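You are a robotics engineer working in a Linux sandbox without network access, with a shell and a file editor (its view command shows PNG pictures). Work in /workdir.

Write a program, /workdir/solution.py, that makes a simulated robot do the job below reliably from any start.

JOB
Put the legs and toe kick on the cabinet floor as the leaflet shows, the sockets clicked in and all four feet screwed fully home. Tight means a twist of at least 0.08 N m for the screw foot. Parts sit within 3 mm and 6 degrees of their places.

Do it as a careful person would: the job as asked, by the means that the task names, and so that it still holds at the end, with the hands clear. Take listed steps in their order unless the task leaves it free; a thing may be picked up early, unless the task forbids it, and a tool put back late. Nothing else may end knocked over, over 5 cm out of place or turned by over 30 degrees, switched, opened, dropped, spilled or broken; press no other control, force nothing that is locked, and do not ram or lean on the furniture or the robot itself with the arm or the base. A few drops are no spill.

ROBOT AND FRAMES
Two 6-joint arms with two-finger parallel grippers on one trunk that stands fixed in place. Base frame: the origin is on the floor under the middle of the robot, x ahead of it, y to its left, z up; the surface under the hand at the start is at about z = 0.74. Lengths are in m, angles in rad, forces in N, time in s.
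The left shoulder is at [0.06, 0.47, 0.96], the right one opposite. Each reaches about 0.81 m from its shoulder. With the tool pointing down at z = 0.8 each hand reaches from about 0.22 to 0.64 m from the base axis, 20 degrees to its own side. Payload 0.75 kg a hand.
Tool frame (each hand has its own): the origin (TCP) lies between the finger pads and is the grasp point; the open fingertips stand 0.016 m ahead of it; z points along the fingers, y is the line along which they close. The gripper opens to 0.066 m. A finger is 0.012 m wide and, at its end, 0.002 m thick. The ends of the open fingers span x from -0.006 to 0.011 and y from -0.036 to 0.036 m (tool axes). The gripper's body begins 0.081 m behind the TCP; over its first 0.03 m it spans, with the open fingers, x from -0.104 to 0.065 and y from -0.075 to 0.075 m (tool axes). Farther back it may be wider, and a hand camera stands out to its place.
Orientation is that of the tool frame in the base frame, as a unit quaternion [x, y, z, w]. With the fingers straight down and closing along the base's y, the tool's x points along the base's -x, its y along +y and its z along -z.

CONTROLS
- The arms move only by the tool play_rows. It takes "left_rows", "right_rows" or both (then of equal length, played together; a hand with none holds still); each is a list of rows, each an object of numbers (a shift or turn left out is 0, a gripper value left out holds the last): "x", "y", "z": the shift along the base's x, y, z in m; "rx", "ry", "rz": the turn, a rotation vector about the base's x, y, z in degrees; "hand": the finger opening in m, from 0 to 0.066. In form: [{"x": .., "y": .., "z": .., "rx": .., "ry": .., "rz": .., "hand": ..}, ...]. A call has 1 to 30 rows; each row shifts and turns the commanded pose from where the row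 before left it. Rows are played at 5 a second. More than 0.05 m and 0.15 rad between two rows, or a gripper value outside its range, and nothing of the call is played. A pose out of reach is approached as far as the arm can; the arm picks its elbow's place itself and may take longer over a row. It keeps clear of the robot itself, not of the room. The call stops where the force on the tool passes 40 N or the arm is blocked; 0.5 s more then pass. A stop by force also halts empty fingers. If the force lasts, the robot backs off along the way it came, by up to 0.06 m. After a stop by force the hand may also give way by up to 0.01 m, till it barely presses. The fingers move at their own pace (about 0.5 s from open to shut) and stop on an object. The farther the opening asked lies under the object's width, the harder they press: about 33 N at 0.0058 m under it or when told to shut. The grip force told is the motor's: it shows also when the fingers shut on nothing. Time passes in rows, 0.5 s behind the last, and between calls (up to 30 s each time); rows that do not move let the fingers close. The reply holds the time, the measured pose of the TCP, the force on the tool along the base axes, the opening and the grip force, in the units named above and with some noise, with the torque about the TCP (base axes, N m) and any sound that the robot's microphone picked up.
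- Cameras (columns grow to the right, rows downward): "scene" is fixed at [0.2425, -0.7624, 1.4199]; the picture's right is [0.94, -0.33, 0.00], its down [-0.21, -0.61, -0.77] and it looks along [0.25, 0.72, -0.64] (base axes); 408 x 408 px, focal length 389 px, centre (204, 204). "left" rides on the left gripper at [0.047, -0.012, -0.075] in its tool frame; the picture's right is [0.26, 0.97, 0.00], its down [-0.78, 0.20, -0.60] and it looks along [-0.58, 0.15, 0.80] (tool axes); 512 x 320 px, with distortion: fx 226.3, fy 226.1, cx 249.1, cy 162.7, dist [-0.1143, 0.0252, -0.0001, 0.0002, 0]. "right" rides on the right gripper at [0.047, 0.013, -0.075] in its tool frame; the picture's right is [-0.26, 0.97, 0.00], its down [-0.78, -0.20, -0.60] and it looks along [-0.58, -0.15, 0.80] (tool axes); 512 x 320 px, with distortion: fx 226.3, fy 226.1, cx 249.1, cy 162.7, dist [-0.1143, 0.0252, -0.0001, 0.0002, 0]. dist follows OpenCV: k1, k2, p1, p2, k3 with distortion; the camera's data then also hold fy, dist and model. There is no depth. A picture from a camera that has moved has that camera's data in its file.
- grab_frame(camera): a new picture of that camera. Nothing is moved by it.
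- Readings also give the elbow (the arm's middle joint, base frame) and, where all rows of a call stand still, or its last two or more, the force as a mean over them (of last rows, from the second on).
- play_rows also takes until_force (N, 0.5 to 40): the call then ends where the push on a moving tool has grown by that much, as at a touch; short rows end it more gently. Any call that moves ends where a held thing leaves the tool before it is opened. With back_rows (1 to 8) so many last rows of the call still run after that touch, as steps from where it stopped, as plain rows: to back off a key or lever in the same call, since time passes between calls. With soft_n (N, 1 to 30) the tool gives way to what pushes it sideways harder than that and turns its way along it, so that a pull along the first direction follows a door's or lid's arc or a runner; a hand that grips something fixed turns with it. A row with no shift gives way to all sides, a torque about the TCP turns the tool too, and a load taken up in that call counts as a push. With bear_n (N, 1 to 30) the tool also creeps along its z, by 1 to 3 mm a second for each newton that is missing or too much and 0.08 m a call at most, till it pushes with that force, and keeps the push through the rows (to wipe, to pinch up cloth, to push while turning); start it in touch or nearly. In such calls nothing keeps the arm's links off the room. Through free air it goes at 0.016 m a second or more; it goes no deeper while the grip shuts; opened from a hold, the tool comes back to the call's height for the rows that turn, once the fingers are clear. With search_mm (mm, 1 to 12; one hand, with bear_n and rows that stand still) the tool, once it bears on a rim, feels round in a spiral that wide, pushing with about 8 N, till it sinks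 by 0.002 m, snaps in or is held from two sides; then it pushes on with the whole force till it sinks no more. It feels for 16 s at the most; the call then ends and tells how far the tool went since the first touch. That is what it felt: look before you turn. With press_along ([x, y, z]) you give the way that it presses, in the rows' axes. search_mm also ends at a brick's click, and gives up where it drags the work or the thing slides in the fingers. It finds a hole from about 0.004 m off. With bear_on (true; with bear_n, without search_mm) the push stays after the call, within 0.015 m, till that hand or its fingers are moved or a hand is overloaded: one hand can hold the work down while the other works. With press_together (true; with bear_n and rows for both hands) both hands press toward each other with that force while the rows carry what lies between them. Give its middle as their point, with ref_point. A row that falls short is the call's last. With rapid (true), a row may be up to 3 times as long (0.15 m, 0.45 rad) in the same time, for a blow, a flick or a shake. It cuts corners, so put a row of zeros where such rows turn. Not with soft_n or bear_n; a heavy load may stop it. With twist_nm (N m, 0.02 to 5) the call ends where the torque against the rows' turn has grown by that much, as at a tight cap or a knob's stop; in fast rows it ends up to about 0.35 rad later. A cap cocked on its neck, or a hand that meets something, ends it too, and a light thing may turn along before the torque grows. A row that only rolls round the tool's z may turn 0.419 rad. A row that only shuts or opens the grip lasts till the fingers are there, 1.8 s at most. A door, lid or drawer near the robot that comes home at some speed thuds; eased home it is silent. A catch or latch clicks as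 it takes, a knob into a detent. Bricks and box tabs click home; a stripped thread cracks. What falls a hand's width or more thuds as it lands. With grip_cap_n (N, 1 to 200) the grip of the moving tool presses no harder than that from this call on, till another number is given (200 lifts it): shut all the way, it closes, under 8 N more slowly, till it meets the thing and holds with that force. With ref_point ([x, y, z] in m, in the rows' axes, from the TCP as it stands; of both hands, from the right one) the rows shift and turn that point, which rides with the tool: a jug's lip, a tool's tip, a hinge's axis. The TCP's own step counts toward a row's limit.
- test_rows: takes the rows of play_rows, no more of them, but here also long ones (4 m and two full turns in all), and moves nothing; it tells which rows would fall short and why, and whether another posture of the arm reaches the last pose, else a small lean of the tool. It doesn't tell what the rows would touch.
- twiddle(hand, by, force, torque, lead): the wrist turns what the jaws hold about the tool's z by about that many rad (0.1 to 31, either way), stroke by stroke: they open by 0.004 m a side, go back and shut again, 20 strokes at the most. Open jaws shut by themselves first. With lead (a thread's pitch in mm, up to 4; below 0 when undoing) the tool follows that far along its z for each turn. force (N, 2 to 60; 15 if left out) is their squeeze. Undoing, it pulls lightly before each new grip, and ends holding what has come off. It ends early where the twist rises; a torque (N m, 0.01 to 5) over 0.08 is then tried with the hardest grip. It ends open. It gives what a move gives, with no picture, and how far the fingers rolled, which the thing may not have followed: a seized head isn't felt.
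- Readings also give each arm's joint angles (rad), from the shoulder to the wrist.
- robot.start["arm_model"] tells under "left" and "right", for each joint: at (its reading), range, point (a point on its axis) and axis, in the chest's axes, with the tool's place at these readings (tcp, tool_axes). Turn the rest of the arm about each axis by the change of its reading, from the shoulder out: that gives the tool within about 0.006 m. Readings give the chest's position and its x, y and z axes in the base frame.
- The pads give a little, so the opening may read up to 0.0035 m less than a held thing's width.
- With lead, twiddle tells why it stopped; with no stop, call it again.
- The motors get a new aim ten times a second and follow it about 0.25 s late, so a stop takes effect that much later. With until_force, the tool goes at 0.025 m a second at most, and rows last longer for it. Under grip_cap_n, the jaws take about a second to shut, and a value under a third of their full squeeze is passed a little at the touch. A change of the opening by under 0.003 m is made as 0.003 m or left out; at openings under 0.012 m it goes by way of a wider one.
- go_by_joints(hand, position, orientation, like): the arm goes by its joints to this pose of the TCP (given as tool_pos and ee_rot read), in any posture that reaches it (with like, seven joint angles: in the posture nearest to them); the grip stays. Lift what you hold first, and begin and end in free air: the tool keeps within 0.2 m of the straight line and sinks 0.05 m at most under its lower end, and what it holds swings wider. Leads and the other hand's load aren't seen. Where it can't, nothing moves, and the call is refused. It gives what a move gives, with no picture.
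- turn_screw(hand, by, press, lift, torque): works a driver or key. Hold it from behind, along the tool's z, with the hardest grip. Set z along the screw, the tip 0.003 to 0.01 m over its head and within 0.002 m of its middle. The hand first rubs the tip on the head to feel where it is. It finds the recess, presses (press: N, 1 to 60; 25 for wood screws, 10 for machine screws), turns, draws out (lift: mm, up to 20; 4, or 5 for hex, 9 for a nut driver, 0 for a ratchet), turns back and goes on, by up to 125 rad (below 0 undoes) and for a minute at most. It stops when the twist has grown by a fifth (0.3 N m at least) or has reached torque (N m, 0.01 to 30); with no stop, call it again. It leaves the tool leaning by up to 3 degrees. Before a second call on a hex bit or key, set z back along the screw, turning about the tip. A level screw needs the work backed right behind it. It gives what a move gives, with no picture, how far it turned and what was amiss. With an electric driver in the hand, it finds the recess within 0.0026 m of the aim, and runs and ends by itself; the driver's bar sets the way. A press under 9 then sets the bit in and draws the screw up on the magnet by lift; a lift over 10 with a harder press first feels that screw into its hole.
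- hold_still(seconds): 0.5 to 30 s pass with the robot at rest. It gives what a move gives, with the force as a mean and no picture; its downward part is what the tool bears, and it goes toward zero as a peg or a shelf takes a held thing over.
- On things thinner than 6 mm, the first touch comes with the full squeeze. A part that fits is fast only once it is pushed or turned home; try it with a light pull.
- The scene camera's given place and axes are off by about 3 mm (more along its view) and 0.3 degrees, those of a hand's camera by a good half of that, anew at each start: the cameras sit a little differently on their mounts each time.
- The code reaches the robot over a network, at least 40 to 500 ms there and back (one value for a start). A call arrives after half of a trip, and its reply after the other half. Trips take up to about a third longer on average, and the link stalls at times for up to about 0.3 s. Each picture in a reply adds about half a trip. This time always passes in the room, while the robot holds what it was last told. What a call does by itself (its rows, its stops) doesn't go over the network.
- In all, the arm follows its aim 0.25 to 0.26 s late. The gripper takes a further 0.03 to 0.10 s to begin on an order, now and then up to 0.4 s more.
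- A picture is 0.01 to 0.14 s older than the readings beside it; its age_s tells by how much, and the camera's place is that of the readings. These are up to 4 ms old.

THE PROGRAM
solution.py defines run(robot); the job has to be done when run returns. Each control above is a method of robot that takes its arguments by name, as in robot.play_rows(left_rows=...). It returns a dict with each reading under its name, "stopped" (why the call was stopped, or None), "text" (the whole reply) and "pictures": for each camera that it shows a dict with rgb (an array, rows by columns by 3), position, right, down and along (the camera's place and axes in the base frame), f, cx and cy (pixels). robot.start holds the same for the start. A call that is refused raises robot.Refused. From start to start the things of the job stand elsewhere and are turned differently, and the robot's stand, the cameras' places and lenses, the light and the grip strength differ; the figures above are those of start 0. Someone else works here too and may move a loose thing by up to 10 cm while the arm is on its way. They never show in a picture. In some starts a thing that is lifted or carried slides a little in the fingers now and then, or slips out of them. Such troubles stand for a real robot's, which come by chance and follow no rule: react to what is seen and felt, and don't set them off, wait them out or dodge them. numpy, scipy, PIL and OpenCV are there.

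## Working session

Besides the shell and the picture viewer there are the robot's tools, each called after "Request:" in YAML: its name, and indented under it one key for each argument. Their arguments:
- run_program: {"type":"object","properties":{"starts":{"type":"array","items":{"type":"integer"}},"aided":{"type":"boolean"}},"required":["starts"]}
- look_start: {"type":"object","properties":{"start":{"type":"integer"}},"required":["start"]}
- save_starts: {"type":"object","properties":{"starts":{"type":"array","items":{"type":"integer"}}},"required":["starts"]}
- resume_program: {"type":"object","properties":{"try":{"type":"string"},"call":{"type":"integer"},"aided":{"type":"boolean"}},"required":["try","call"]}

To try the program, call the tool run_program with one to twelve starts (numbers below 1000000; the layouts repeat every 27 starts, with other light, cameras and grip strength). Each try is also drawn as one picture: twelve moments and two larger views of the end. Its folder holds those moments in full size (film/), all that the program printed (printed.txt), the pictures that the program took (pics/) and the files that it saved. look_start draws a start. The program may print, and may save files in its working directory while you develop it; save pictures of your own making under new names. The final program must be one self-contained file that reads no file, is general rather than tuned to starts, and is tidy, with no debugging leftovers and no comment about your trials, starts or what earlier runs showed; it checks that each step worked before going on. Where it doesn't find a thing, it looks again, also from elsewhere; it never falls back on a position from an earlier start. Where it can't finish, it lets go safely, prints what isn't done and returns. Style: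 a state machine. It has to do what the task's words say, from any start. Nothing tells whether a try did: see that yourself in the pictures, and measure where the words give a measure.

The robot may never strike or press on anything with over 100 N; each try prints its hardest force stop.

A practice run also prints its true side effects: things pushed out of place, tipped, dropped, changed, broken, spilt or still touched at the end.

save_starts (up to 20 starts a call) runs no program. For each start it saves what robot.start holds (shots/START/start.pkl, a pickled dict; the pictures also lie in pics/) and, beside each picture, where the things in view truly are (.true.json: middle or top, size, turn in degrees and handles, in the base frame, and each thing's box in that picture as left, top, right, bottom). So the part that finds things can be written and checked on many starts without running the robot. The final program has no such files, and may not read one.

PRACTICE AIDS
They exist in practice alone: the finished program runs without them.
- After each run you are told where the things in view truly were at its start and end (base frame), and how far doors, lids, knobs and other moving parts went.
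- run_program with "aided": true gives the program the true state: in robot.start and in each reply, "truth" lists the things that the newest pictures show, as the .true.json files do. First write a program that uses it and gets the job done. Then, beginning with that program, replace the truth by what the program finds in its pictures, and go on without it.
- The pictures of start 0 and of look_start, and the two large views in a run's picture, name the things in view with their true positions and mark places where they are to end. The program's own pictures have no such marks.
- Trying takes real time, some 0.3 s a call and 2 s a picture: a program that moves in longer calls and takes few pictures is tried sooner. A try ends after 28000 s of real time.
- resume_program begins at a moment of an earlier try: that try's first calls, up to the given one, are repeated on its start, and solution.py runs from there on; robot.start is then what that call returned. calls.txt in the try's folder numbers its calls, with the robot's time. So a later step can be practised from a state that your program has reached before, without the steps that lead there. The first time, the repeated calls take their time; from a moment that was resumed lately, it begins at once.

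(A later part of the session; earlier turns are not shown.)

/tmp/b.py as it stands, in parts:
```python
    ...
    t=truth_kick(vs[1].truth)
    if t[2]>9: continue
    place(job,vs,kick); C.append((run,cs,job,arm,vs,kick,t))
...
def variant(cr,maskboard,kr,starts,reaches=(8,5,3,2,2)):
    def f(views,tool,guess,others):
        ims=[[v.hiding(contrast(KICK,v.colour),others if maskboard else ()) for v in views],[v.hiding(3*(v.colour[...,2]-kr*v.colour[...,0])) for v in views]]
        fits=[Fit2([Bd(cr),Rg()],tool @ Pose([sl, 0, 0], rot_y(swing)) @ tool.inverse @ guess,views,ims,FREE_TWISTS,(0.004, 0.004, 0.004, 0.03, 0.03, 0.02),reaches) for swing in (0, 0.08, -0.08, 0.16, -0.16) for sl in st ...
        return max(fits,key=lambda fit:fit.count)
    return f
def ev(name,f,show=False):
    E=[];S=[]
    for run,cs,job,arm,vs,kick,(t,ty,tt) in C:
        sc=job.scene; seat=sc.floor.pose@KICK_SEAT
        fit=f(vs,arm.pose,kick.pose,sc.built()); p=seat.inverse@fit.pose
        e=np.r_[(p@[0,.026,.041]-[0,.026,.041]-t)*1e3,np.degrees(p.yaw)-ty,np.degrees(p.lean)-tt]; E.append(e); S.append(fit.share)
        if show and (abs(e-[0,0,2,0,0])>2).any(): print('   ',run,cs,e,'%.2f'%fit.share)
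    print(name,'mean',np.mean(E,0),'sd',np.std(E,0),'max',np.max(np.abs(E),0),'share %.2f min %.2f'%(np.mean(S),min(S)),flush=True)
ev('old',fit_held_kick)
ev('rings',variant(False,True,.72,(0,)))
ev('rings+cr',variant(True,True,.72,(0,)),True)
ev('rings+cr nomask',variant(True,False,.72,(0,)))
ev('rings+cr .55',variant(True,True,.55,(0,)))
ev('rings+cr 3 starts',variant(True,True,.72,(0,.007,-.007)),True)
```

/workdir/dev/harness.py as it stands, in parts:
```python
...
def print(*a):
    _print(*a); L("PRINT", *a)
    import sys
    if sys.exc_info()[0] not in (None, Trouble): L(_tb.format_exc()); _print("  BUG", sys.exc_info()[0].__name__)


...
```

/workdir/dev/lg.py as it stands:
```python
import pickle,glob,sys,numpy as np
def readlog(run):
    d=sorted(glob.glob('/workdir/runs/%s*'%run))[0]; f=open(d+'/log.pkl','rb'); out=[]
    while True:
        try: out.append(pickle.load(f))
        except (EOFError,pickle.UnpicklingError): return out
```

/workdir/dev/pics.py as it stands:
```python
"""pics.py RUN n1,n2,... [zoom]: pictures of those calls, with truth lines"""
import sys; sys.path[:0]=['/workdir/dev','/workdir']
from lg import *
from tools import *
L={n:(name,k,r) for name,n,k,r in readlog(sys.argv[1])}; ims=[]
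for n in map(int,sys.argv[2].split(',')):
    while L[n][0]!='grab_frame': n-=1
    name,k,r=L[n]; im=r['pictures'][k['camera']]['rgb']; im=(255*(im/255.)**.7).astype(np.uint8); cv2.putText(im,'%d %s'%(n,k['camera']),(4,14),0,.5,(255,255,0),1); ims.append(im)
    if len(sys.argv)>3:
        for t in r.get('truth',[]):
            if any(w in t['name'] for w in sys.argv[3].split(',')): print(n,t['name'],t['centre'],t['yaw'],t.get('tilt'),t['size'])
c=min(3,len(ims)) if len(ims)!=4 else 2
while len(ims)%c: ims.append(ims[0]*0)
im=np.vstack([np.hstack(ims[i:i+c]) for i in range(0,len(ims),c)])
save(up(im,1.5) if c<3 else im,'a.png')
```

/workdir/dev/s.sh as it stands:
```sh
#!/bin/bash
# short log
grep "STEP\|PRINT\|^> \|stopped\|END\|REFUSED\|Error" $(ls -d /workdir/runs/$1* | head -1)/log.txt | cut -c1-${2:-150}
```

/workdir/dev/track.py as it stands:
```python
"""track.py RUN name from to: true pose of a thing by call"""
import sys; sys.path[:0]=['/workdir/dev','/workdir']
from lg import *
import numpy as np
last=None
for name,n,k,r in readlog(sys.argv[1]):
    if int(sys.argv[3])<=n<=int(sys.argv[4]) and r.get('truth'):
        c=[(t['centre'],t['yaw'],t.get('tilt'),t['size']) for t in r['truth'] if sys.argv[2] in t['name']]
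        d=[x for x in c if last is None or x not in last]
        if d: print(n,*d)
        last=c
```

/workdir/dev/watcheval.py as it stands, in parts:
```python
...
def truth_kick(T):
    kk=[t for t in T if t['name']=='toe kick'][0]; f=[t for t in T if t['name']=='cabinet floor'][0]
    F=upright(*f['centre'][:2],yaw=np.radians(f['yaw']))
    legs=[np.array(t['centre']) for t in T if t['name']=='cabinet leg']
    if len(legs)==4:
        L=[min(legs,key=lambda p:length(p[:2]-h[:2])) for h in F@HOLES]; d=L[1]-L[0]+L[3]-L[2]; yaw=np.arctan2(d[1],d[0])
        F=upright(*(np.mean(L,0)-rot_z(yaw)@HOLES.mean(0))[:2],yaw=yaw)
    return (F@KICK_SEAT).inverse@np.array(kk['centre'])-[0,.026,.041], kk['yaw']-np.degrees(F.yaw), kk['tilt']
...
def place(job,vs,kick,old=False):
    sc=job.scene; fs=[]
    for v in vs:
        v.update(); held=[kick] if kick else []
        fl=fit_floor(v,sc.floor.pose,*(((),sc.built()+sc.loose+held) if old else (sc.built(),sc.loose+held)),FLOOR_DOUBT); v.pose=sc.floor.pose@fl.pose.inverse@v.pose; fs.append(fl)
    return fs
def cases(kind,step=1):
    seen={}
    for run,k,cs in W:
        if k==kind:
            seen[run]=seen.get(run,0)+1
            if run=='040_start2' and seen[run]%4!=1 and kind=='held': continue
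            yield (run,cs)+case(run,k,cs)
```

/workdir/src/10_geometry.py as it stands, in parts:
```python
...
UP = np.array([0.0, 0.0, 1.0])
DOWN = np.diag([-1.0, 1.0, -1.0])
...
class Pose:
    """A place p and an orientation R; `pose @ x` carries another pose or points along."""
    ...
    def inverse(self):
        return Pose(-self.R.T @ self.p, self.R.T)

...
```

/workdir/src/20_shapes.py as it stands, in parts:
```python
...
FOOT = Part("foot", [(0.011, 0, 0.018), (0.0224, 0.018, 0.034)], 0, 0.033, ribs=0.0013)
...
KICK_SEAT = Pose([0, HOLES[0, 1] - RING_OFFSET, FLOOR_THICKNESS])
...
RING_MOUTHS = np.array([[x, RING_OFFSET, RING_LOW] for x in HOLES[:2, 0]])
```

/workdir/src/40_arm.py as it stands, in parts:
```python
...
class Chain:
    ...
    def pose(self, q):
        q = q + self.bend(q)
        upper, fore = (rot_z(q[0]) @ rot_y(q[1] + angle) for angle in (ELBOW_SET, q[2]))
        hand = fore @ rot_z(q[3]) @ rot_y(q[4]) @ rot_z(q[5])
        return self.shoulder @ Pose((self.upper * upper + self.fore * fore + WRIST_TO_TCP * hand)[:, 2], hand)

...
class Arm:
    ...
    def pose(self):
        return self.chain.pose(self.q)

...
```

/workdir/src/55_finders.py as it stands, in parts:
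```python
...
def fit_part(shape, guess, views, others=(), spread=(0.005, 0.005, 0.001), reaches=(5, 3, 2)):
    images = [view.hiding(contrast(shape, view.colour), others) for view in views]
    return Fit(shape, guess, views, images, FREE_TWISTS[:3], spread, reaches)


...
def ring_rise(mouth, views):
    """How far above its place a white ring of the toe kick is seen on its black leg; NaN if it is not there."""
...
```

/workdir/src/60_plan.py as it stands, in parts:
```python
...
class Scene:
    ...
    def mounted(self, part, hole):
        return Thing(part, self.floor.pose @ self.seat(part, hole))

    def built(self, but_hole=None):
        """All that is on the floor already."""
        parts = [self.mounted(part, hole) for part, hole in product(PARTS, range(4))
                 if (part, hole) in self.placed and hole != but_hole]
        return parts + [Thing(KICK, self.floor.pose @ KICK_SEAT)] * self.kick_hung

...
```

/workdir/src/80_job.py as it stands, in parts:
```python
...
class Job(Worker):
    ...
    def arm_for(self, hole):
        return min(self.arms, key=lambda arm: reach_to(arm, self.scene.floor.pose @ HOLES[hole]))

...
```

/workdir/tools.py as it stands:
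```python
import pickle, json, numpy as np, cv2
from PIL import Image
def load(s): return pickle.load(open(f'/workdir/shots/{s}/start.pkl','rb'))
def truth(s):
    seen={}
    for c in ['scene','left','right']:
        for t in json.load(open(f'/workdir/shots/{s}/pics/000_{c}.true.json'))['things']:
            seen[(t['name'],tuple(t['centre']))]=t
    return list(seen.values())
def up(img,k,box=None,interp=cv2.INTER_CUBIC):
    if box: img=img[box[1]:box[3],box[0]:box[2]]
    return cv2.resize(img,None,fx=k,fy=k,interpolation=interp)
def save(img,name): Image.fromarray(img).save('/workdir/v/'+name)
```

```bash
cd /workdir && python - <<'E'
s=open('/tmp/b.py').read()
s=s[:s.index("ev('old'")].replace("if t[2]>9: continue","if run=='040_start2' and cs[1] in (944,979,1014): continue")
s+='''
ev('old',fit_held_kick)
ev('rings nomask',variant(False,False,.72,(0,)),True)
ev('rings+cr nomask',variant(True,False,.72,(0,)),True)
for run,cs,job,arm,vs,kick in cases('hung'):
    sc=job.scene; seat=sc.floor.pose@KICK_SEAT; t=truth_kick(vs[1].truth); o=''
    for old in (True,False):
        place(job,vs,None,old); o+=' rise %s'%(np.array([ring_rise(m,vs) for m in seat@RING_MOUTHS])*1e3)
    fit=variant(True,False,.72,(0,))(vs,Pose(seat.p+.07*UP,seat.R@DOWN),seat,sc.built()); p=seat.inverse@fit.pose
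    print(run[4:],cs[1],o,'fit',(p@[0,.026,.041]-[0,.026,.041])*1e3,'%.2f'%fit.share,'truth',t[0]*1e3,round(t[1],1),t[2])
seen=set()
for run,cs,job,arm,vs,kick in cases('home'):
    sc=job.scene
    if (run,vs[0].arm.name) in seen: continue
    seen.add((run,vs[0].arm.name)); o=''
    for old in (True,False):
        place(job,vs,None,old); o+=' |'
        for h in range(4):
            if job.arm_for(h) is vs[0].arm:
                seat=sc.mounted(FOOT,h).pose; fit=fit_part(FOOT,seat,vs,spread=(.002,.002,.005)); o+=' %d %s %.2f'%(h,(fit.pose.p-seat.p)*1e3,fit.share)
    print(run[4:],cs[1],o)
'''
open('/tmp/c.py','w').write(s)
E
python /tmp/c.py
```

```text
old mean [ 0.7 -0.1  2.  -0.   0.3] sd [3.3 0.9 1.4 0.4 0.5] max [14.1  2.6  5.5  1.5  2.2] share 0.84 min 0.69
    040_start2 (900, 903) [12.6 -0.5  0.7 -0.2  0.2] 0.63
    040_start2 (1166, 1169) [-2.7  1.   3.8 -0.5  0.8] 0.80
    040_start8 (597, 600) [ 2.1 -0.7  3.1 -0.6 -0.3] 0.80
rings nomask mean [ 0.1 -0.1  2.4 -0.   0.2] sd [1.8 0.7 0.8 0.3 0.4] max [12.6  1.9  4.   0.7  1.1] share 0.84 min 0.63
    040_start2 (1166, 1169) [-2.2  1.1  3.5 -0.5  0.7] 0.82
    040_start7 (417, 420) [ 0.7 -2.1  2.7 -0.1  0.1] 0.76
rings+cr nomask mean [-0.1 -0.   2.2 -0.   0.2] sd [0.7 0.8 0.7 0.3 0.4] max [2.2 2.1 3.7 0.6 1.3] share 0.84 min 0.69
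start10 452  rise [0.1 0.2] rise [0.8 1.4] fit [0.2 0.2 1.1] 0.84 truth [0.8 0.6 0. ] 0.0 0
start11 417  rise [ 0.4 -0.2] rise [1.5 0.4] fit [-0.5 -1.8  1. ] 0.87 truth [-0.6 -1.8  0. ] 0.0 0
start12 441  rise [-0.6 -0.2] rise [1.  0.6] fit [-1.8 -1.1  1.6] 0.85 truth [-1.7 -1.   0. ] -0.2 0
start13 434  rise [-0.4 -1.4] rise [ 0.  -0.1] fit [1.7 0.  1. ] 0.84 truth [ 1.  -0.1  0. ] 0.4 0
start14 437  rise [0.5 0.3] rise [1.9 0.8] fit [-0.3  0.2  1.3] 0.87 truth [0.  0.4 0. ] -0.1 0
start2 496  rise [ 3.9 -0.8] rise [-2.1 -1.2] fit [-1.5 -1.3  0.2] 0.79 truth [-1.  -1.5  0. ] -0.3 1
start2 866  rise [7.8 0.3] rise [ 0.2 -0.4] fit [ 0.9 -0.8  0.1] 0.79 truth [ 0.7 -0.3 -1. ] -0.5 1
start2 1134  rise [ 7.8 -0.2] rise [ 0.3 -0.9] fit [ 1.  -1.8  0.1] 0.80 truth [ 0.9 -0.8 -1. ] -0.3 3
start2 1463  rise [2.2 0.3] rise [2.7 0.6] fit [ 1.5 -1.3  0.8] 0.79 truth [ 1.7 -1.4  0. ] 0.0 0
start3 405  rise [-0.6  0.4] rise [0.7 1.8] fit [ 1.  -1.   1.4] 0.78 truth [ 1.1 -0.7  0. ] -0.1 0
start6 515  rise [-1.8 -0.7] rise [-0.5  0. ] fit [-2.4  0.4  1.4] 0.85 truth [-1.4  0.8  0. ] -0.4 0
start7 446  rise [1.6 0.6] rise [3.3 1.8] fit [0.5 0.5 1.7] 0.79 truth [0.2 0.7 0. ] -0.1 0
start8 487  rise [12.4 13.7] rise [13.3 14.7] fit [ 0.6  1.1 10.7] 0.82 truth [-0.3  1.1  9. ] -0.1 10
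start8 531  rise [11.7 12.3] rise [11.8 12.6] fit [-0.1  0.5  9.6] 0.84 truth [-0.3  1.1  9. ] -0.1 10
start8 574  rise [12.4 14. ] rise [12.9 14.9] fit [ 0.5  1.  10.4] 0.84 truth [-0.3  1.1  9. ] -0.1 10
start8 626  rise [3.6 5.1] rise [3.9 6. ] fit [-2.1 -0.4  2.5] 0.82 truth [-2.6 -0.3  1. ] -0.2 3
start8 665  rise [0.2 0.7] rise [0.8 1.8] fit [ 0.3 -1.4  0.9] 0.78 truth [-0.2 -1.7  0. ] -0.1 0
start9 399  rise [-0.  -0.3] rise [0.8 0.1] fit [-0.9  1.2  1.4] 0.83 truth [-1.1  1.5  0. ] -0.4 1
start10 782  | 0 [ 0.4 -0.7 -1.2] 0.57 2 [ 0.1  0.1 -0.5] 0.69 | 0 [ 0.7 -0.5 -0.8] 0.56 2 [ 0.1 -0.2 -0.8] 0.69
start10 788  | 1 [ 1.   1.1 -1.8] 0.58 3 [ 0.3  2.8 -3.2] 0.61 | 1 [ 1.   0.8 -1.5] 0.58 3 [ 0.2  2.6 -3.1] 0.63
start12 837  | 0 [-0.2 -0.7 -1.1] 0.54 2 [-0.4 -2.7 -3. ] 0.64 | 0 [ 0.1 -0.3 -0.6] 0.55 2 [-0.1 -3.2 -3.6] 0.62
start12 843  | 1 [ 0.7  1.7 -1.7] 0.61 3 [ 0.1  3.2 -3.8] 0.60 | 1 [ 0.6  1.1 -1.1] 0.61 3 [-0.2  3.7 -3.8] 0.64
start13 771  | 0 [ 0.4 -0.9 -1.6] 0.58 2 [-0.2  0.1 -1. ] 0.71 | 0 [ 0.6 -0.6 -1.1] 0.59 2 [-0.4  0.  -1. ] 0.72
start13 777  | 1 [ 1.2  1.9 -2.3] 0.59 3 [ 0.8  4.8 -5. ] 0.67 | 1 [ 1.   1.1 -1.6] 0.58 3 [ 0.2  4.6 -4.4] 0.67
start14 769  | 0 [ 0.6 -1.4 -1.6] 0.60 2 [-0.3 -3.  -3.2] 0.74 | 0 [ 0.8 -1.2 -1.3] 0.61 2 [-0.3 -3.  -3.4] 0.76
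start14 775  | 1 [-0.2  0.5 -1.3] 0.56 3 [ 0.4  5.5 -5.2] 0.63 | 1 [ 0.   0.  -0.7] 0.57 3 [ 0.   6.5 -5.6] 0.68
start3 746  | 0 [ 0.4 -0.9 -1.6] 0.58 2 [-0.2 -1.  -2. ] 0.63 | 0 [ 0.9 -0.7 -1.2] 0.58 2 [-0.3 -1.4 -2.4] 0.63
start3 752  | 1 [-0.3  0.7 -1.4] 0.59 3 [ 0.4  3.5 -3.7] 0.57 | 1 [-0.4  0.1 -0.8] 0.61 3 [ 0.1  3.8 -3.5] 0.56
start6 880  | 0 [ 0.5 -1.5 -1.7] 0.66 2 [ 0.  -3.7 -4.2] 0.73 | 0 [ 0.9 -0.9 -1.1] 0.66 2 [-0.2 -3.7 -4.1] 0.73
start6 886  | 1 [ 0.4  0.7 -0.9] 0.60 3 [ 0.2  1.9 -2.3] 0.64 | 1 [ 0.7  0.4 -0.6] 0.59 3 [ 0.1  1.8 -2.2] 0.64
start7 808  | 0 [-0.1 -1.  -1.4] 0.68 2 [-0.4 -3.6 -3.2] 0.68 | 0 [ 0.1 -0.6 -0.5] 0.67 2 [-0.5 -3.3 -2.9] 0.68
start7 814  | 1 [ 0.8  0.7 -1.3] 0.63 3 [ 0.1  4.2 -4.2] 0.66 | 1 [ 0.8  0.1 -0.8] 0.65 3 [-0.2  2.5 -3. ] 0.59
start8 1015  | 0 [-0.1 -0.  -0.9] 0.58 2 [ 0.1 -0.4 -1.2] 0.62 | 0 [-0.1  0.2 -0.6] 0.60 2 [-0.2 -0.4 -1.1] 0.62
start8 1021  | 1 [ 0.8  0.7 -2.1] 0.62 3 [-0.6  4.6 -4.8] 0.72 | 1 [ 0.7  0.1 -1.7] 0.62 3 [-0.8  4.3 -4.3] 0.72
start9 760  | 0 [ 0.4  0.  -0.6] 0.68 2 [-0.8 -2.2 -2.2] 0.66 | 0 [ 0.9 -0.1 -1.2] 0.67 2 [-0.8 -1.8 -2.7] 0.65
start9 767  | 1 [-0.1  0.7 -1. ] 0.59 3 [-0.6  0.9 -1.2] 0.55 | 1 [-0.2  0.1 -0.7] 0.57 3 [-1.   0.6 -1. ] 0.53
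```

```bash
cd /workdir && dev/s.sh 040_start11 | sed -n '/STEP FEET/,$p' | grep -v "bear_n" | head -40; dev/s.sh 040_start2 | tail -12
```

```text
STEP FEET call 417 t898 cpu18
> pick R foot@<[ 305.1 -361.6  739.5] y0.0 l0.0> <[ 305.1 -361.6  772.5] y-156.5 l0.0> #417
> insert R 1 #425
STEP FEET call 448 t948 cpu18
> screw R 1 #448
STEP FEET call 500 t1048 cpu19
> pick R foot@<[ 422.6 -390.3  739.5] y0.0 l0.0> <[ 422.6 -390.3  772.5] y-167.8 l0.0> #500
> insert R 3 #507
STEP FEET call 520 t1081 cpu19
> screw R 3 #520
STEP FEET call 574 t1183 cpu19
> pick R foot@<[ 552.8 -470.4  739.7] y0.0 l0.0> <[ 552.8 -470.4  772.7] y179.8 l0.0> #574
> set_down R <[330.  10. 791.] y-179.5 l0.0> <[330.  10. 758.] y0.0 l0.0> #582
STEP FEET call 590 t1215 cpu20
> pick L foot@<[330.  10. 758.] y0.0 l0.0> <[330.  10. 791.] y-179.7 l0.0> #590
> insert L 0 #600
PRINT FEET: the foot is not in its seat
STEP RECOVER call 613 t1256 cpu20
> take_stock #617
STEP FEET call 676 t1448 cpu21
> pick R foot@<[ 427.6 -520.6  739.5] y0.0 l0.0> <[ 427.6 -520.6  772.5] y172.0 l0.0> #676
> set_down R <[330.  10. 791.] y-179.5 l0.0> <[330.  10. 758.] y0.0 l0.0> #684
STEP FEET call 691 t1485 cpu22
> pick L foot@<[330.  10. 758.] y0.0 l0.0> <[330.  10. 791.] y-179.7 l0.0> #691
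      #699 t1504 l 3  p [334.6   3.9 801.5] F [ 1.  -1.6  0.9] M [12.  7.  4.] o66.1 stopped in row 3 (left hand): the force on the tool passed its li
PRINT FEET: the left hand did not get to its grasp
STEP RECOVER call 701 t1507 cpu22
> take_stock #705
STEP FEET call 764 t1702 cpu23
PRINT FEET: a foot is not found
STEP RECOVER call 764 t1702 cpu23
> take_stock #766
STEP FEET call 826 t1897 cpu25
PRINT FEET: a foot is not found
STEP RECOVER call 826 t1897 cpu25
> take_stock #828
STEP FEET call 888 t2093 cpu26
PRINT FEET: a foot is not found
STEP RECOVER call 888 t2093 cpu26
> take_stock #890
STEP FEET call 1645 t3776 cpu41
> screw L 0 #1645
    #1698 t3885 l 20 {'bear_n': 21, 'twist_nm': 0.1} p [339.5 109.5 866.2] F [-0.1  1.9 -0.4] M [-16.  -3.  -5.] o46.2 stopped in row 8 (left hand): t
    #1700 t3890 l 15 {'bear_n': 21, 'twist_nm': 0.125} p [338.8 109.8 866.1] F [-3.2  5.3 -1.2] M [-32. -12.   0.] o46.2 stopped in row 9 (left hand):
STEP FEET call 1707 t3905 cpu41
> pick R foot@<[ 658.9 -525.1  740.5] y0.0 l0.0> <[ 658.9 -525.1  773.5] y174.5 l15.0> #1707
> set_down R <[350.  10. 791.] y-31.0 l15.0> <[350.  10. 758.] y0.0 l0.0> #1715
STEP FEET call 1723 t3947 cpu41
> pick L foot@<[350.  10. 758.] y0.0 l0.0> <[350.  10. 791.] y152.6 l0.0> #1723
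PRINT FEET: the foot is not where it was
STEP RECOVER call 1728 t3966 cpu42
END call 1728 t3966 cpu42
```

```bash
cd /workdir && sed -n '/STEP FEET call 590/,/STEP RECOVER call 613/p;/STEP FEET call 691/,/STEP RECOVER call 701/p' runs/040_start11/log.txt | cut -c1-140 | grep -v " t1[0-9]* . [0-9][0-9] "; tail -12 runs/040_start2/log.txt | cut -c1-140; python dev/track.py 040_start11 foot 590 702 | cut -c1-90 | tail -22; python dev/pics.py 040_start11 594,602,613,695,695,695 >/dev/null; cp v/a.png /tmp/p1.png; python dev/pics.py 040_start2 1728,1728,1728; python - <<'E'
import cv2,numpy as np
a,b=cv2.imread('/tmp/p1.png'),cv2.imread('/workdir/v/a.png'); a[320:,512:1024]=b[:,:512]; a[320:,1024:]=0; cv2.imwrite('/workdir/v/a.png',a)
E
```

```text
STEP FEET call 590 t1215 cpu20
> pick L foot@<[330.  10. 758.] y0.0 l0.0> <[330.  10. 791.] y-179.7 l0.0> #590
  #592 t1222 r 3  p [ 299.5 -418.5 1023.5] F [10.4  3.7  2.6] M [ 13. -20.  -6.] o66.1 
  =fit_part#594 <[328.6  10.3 757. ] y0.0 l0.0> share 0.72 n 41
  > approach L <[328.6  10.3 790. ] y-179.7 l0.0> #594
    #595 t1230 l 4  p [328.4   6.9 801.5] F [ 2.  -5.1  5.7] M [23. 20.  9.] o66.1 
    #596 t1232 l 5  p [327.4  10.1 785. ] F [-8.4 13.3  3.5] M [20.  9.  2.] o66.1 
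      #597 t1233 l 3  p [330.7   5.7 789.1] F [-3.6  3.  -7.6] M [-26. -21.  -1.] o66.1 
      #598 t1234 l 3  p [330.    7.8 788.2] F [  8.6 -17.7  -6. ] M [ -5. -15.   2.] o66.1 
    =settle#598 1.0
  #599 t1236 l 4  p [329.7   8.6 788.3] F [ 12.5 -22.4   0.2] M [26.  7. -3.] o46.5 
  #600 t1237 l 3  p [329.1  10.8 803.9] F [-1.3  1.5 -9.1] M [-22. -22.  -8.] o46.5 
> insert L 0 #600
  =fit_carried#602 <[ 1.6  0.5 31.7] y-179.8 l0.1>
  =fit_floor#602 <[356.6  -7.9 743.7] y-89.7 l0.7> share 0.90 n 76
  #603 t1244 l 4  p [309.2  99.8 890.8] F [ 11.1 -16.8  -2.2] M [23. 27.  6.] o46.5 
    #604 t1245 l 3  p [307.7 100.  887.8] F [ 5.  -6.4  2.7] M [35. 12.  1.] o46.5 
  =settle#604 0.7
    #605 t1246 l 4  p [307.3 100.3 886. ] F [-3.9  6.7  2.8] M [11. 13.  0.] o46.5 
    #606 t1248 l 4  p [309.   97.9 882.8] F [1.5 0.6 5.6] M [23. 28.  0.] o46.5 
    #607 t1249 l 4  p [308.2  99.1 877.8] F [ 1.4 -3.4  6.2] M [22. 11. -2.] o46.5 
    #608 t1250 l 4  p [306.9  98.7 872.2] F [ 1.6 -2.8  5.5] M [23. 22.  3.] o46.5 
  =lower#608 -0.4
  > push_home L <[306.7 102.  873. ] y154.1 l0.6> -0.4 #608
    #609 t1252 l 4  p [306.8 100.1 869.7] F [-0.5 -1.6  8. ] M [-29. -17.   2.] o46.5 
    = True
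  #610 t1253 l 4  p [307.3 100.9 869.8] F [-1.7 -0.4 -2.2] M [-26. -21.  -3.] o46.5 
  #611 t1254 l 4  p [307.3 101.1 869.9] F [ 2.9 -5.1 -1.7] M [-21.  -7.   5.] o66.1 
  #612 t1256 l 5  p [305.8 103.3 918.5] F [-1.5  0.6 -8.1] M [-27. -12.  -4.] o66.1 
  > check_seated L foot 0 #612
    =fit_floor#613 <[352.2  -7.3 748.6] y-89.1 l1.3> share 0.79 n 106
    =fit_part#613 <[304.9 101.6 840.8] y-89.1 l1.3> share 0.91 n 39
PRINT FEET: the foot is not in its seat
STEP RECOVER call 613 t1256 cpu20
STEP FEET call 691 t1485 cpu22
> pick L foot@<[330.  10. 758.] y0.0 l0.0> <[330.  10. 791.] y-179.7 l0.0> #691
  #693 t1492 r 2  p [ 299.2 -419.1 1024.4] F [11.5  4.9  2.4] M [ 15. -36.  -6.] o66.1 
  =fit_part#695 <[331.2  11.3 757. ] y0.0 l0.0> share 0.87 n 50
  =fit_part#695 <[282.4  37.9 758. ] y0.0 l0.0> share 0.01 n 0
  > approach L <[331.2  11.3 790. ] y-179.7 l0.0> #695
    #696 t1500 l 5  p [331.6   9.  801.5] F [ 0.7 -1.7  5.2] M [26. 11.  2.] o66.1 
    #697 t1502 l 5  p [333.8   7.1 799.3] F [ 2.  -1.6 17.8] M [191.  66.   1.] o66.1 
      #698 t1503 l 3  p [334.8   3.5 800.7] F [  6.8 -11.9  24. ] M [241.  66. -13.] o66.1 
      #699 t1504 l 3  p [334.6   3.9 801.5] F [ 1.  -1.6  0.9] M [12.  7.  4.] o66.1 stopped in row 3 (left hand): the force on the tool pas
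      #700 t1505 l 3  p [334.2   4.4 801.7] F [ 10.5 -17.4  18.8] M [197.  51.   2.] o66.1 
      #701 t1507 l 3  p [333.7   6.1 802.4] F [-1.8  4.4 21.9] M [150.  22. -20.] o66.1 
    =settle#701 6.2
PRINT FEET: the left hand did not get to its grasp
STEP RECOVER call 701 t1507 cpu22
  =lower#1721 4.8
  #1722 t3945 r 4  p [347.5  16.9 796.4] F [-0.8 -1.1  3.7] M [18. -5. -8.] o65.8 
  #1723 t3947 r 6  p [347.2  13.8 848.4] F [-2.2 -3.2 -8.9] M [ 42. -19. -12.] o65.8 
STEP FEET call 1723 t3947 cpu41
> pick L foot@<[350.  10. 758.] y0.0 l0.0> <[350.  10. 791.] y152.6 l0.0> #1723
  #1724 t3954 r 30  p [ 373.4 -322.1 1027.1] F [14.   6.8  3.5] M [13. -7.  3.] o65.8 
  #1725 t3957 r 14  p [ 305.  -417.1 1026.7] F [12.   1.6  5.9] M [ 3. 46.  6.] o65.8 
  #1726 t3964 l 30  p [353.   17.6 863.6] F [ 4.2 -5.5  5.9] M [20. 26. -3.] o66.0 
  #1727 t3966 l 3  p [353.9  16.5 849.3] F [ 2.4 -4.2  6.3] M [24. 25.  2.] o66.0 
PRINT FEET: the foot is not where it was
STEP RECOVER call 1728 t3966 cpu42
END call 1728 t3966 cpu42
603 ([0.309, 0.103, 0.877], 65.0, 1, [0.048, 0.048, 0.034])
604 ([0.308, 0.104, 0.874], 65.0, 1, [0.048, 0.048, 0.034])
605 ([0.308, 0.104, 0.873], 65.0, 0, [0.048, 0.048, 0.034])
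606 ([0.31, 0.102, 0.869], 65.0, 1, [0.048, 0.048, 0.034])
607 ([0.309, 0.103, 0.865], 65.0, 1, [0.048, 0.048, 0.034])
608 ([0.308, 0.102, 0.859], 66.0, 1, [0.048, 0.048, 0.034])
609 ([0.307, 0.104, 0.857], 66.0, 2, [0.048, 0.048, 0.034])
610 ([0.308, 0.104, 0.857], 66.0, 2, [0.048, 0.048, 0.034])
611 ([0.309, 0.102, 0.856], 66.0, 0, [0.048, 0.048, 0.034])
683 ([0.429, -0.521, 0.757], 168.0, 0, [0.048, 0.048, 0.034])
684 ([0.428, -0.521, 0.774], 168.0, 0, [0.048, 0.048, 0.034])
685 ([0.392, -0.047, 0.9], 176.0, 0, [0.048, 0.048, 0.034])
686 ([0.332, 0.013, 0.799], 177.0, 0, [0.048, 0.048, 0.034])
688 ([0.332, 0.01, 0.784], 177.0, 0, [0.048, 0.048, 0.034])
689 ([0.31, 0.103, 0.856], 66.0, 0, [0.048, 0.048, 0.034]) ([0.333, 0.012, 0.784], 177.0, 
690 ([0.31, 0.103, 0.856], 67.0, 0, [0.048, 0.048, 0.034]) ([0.333, 0.012, 0.775], 177.0, 
691 ([0.309, 0.103, 0.856], 66.0, 0, [0.048, 0.048, 0.034])
697 ([0.31, 0.101, 0.856], 67.0, 1, [0.048, 0.048, 0.034])
698 ([0.31, 0.099, 0.857], 67.0, 2, [0.048, 0.048, 0.034])
699 ([0.31, 0.1, 0.857], 67.0, 2, [0.048, 0.048, 0.034]) ([0.317, -0.118, 0.847], 75.0, 0,
700 ([0.31, 0.101, 0.856], 66.0, 1, [0.048, 0.048, 0.034])
701 ([0.31, 0.102, 0.856], 66.0, 0, [0.048, 0.048, 0.034]) ([0.318, -0.117, 0.847], 75.0, 
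```

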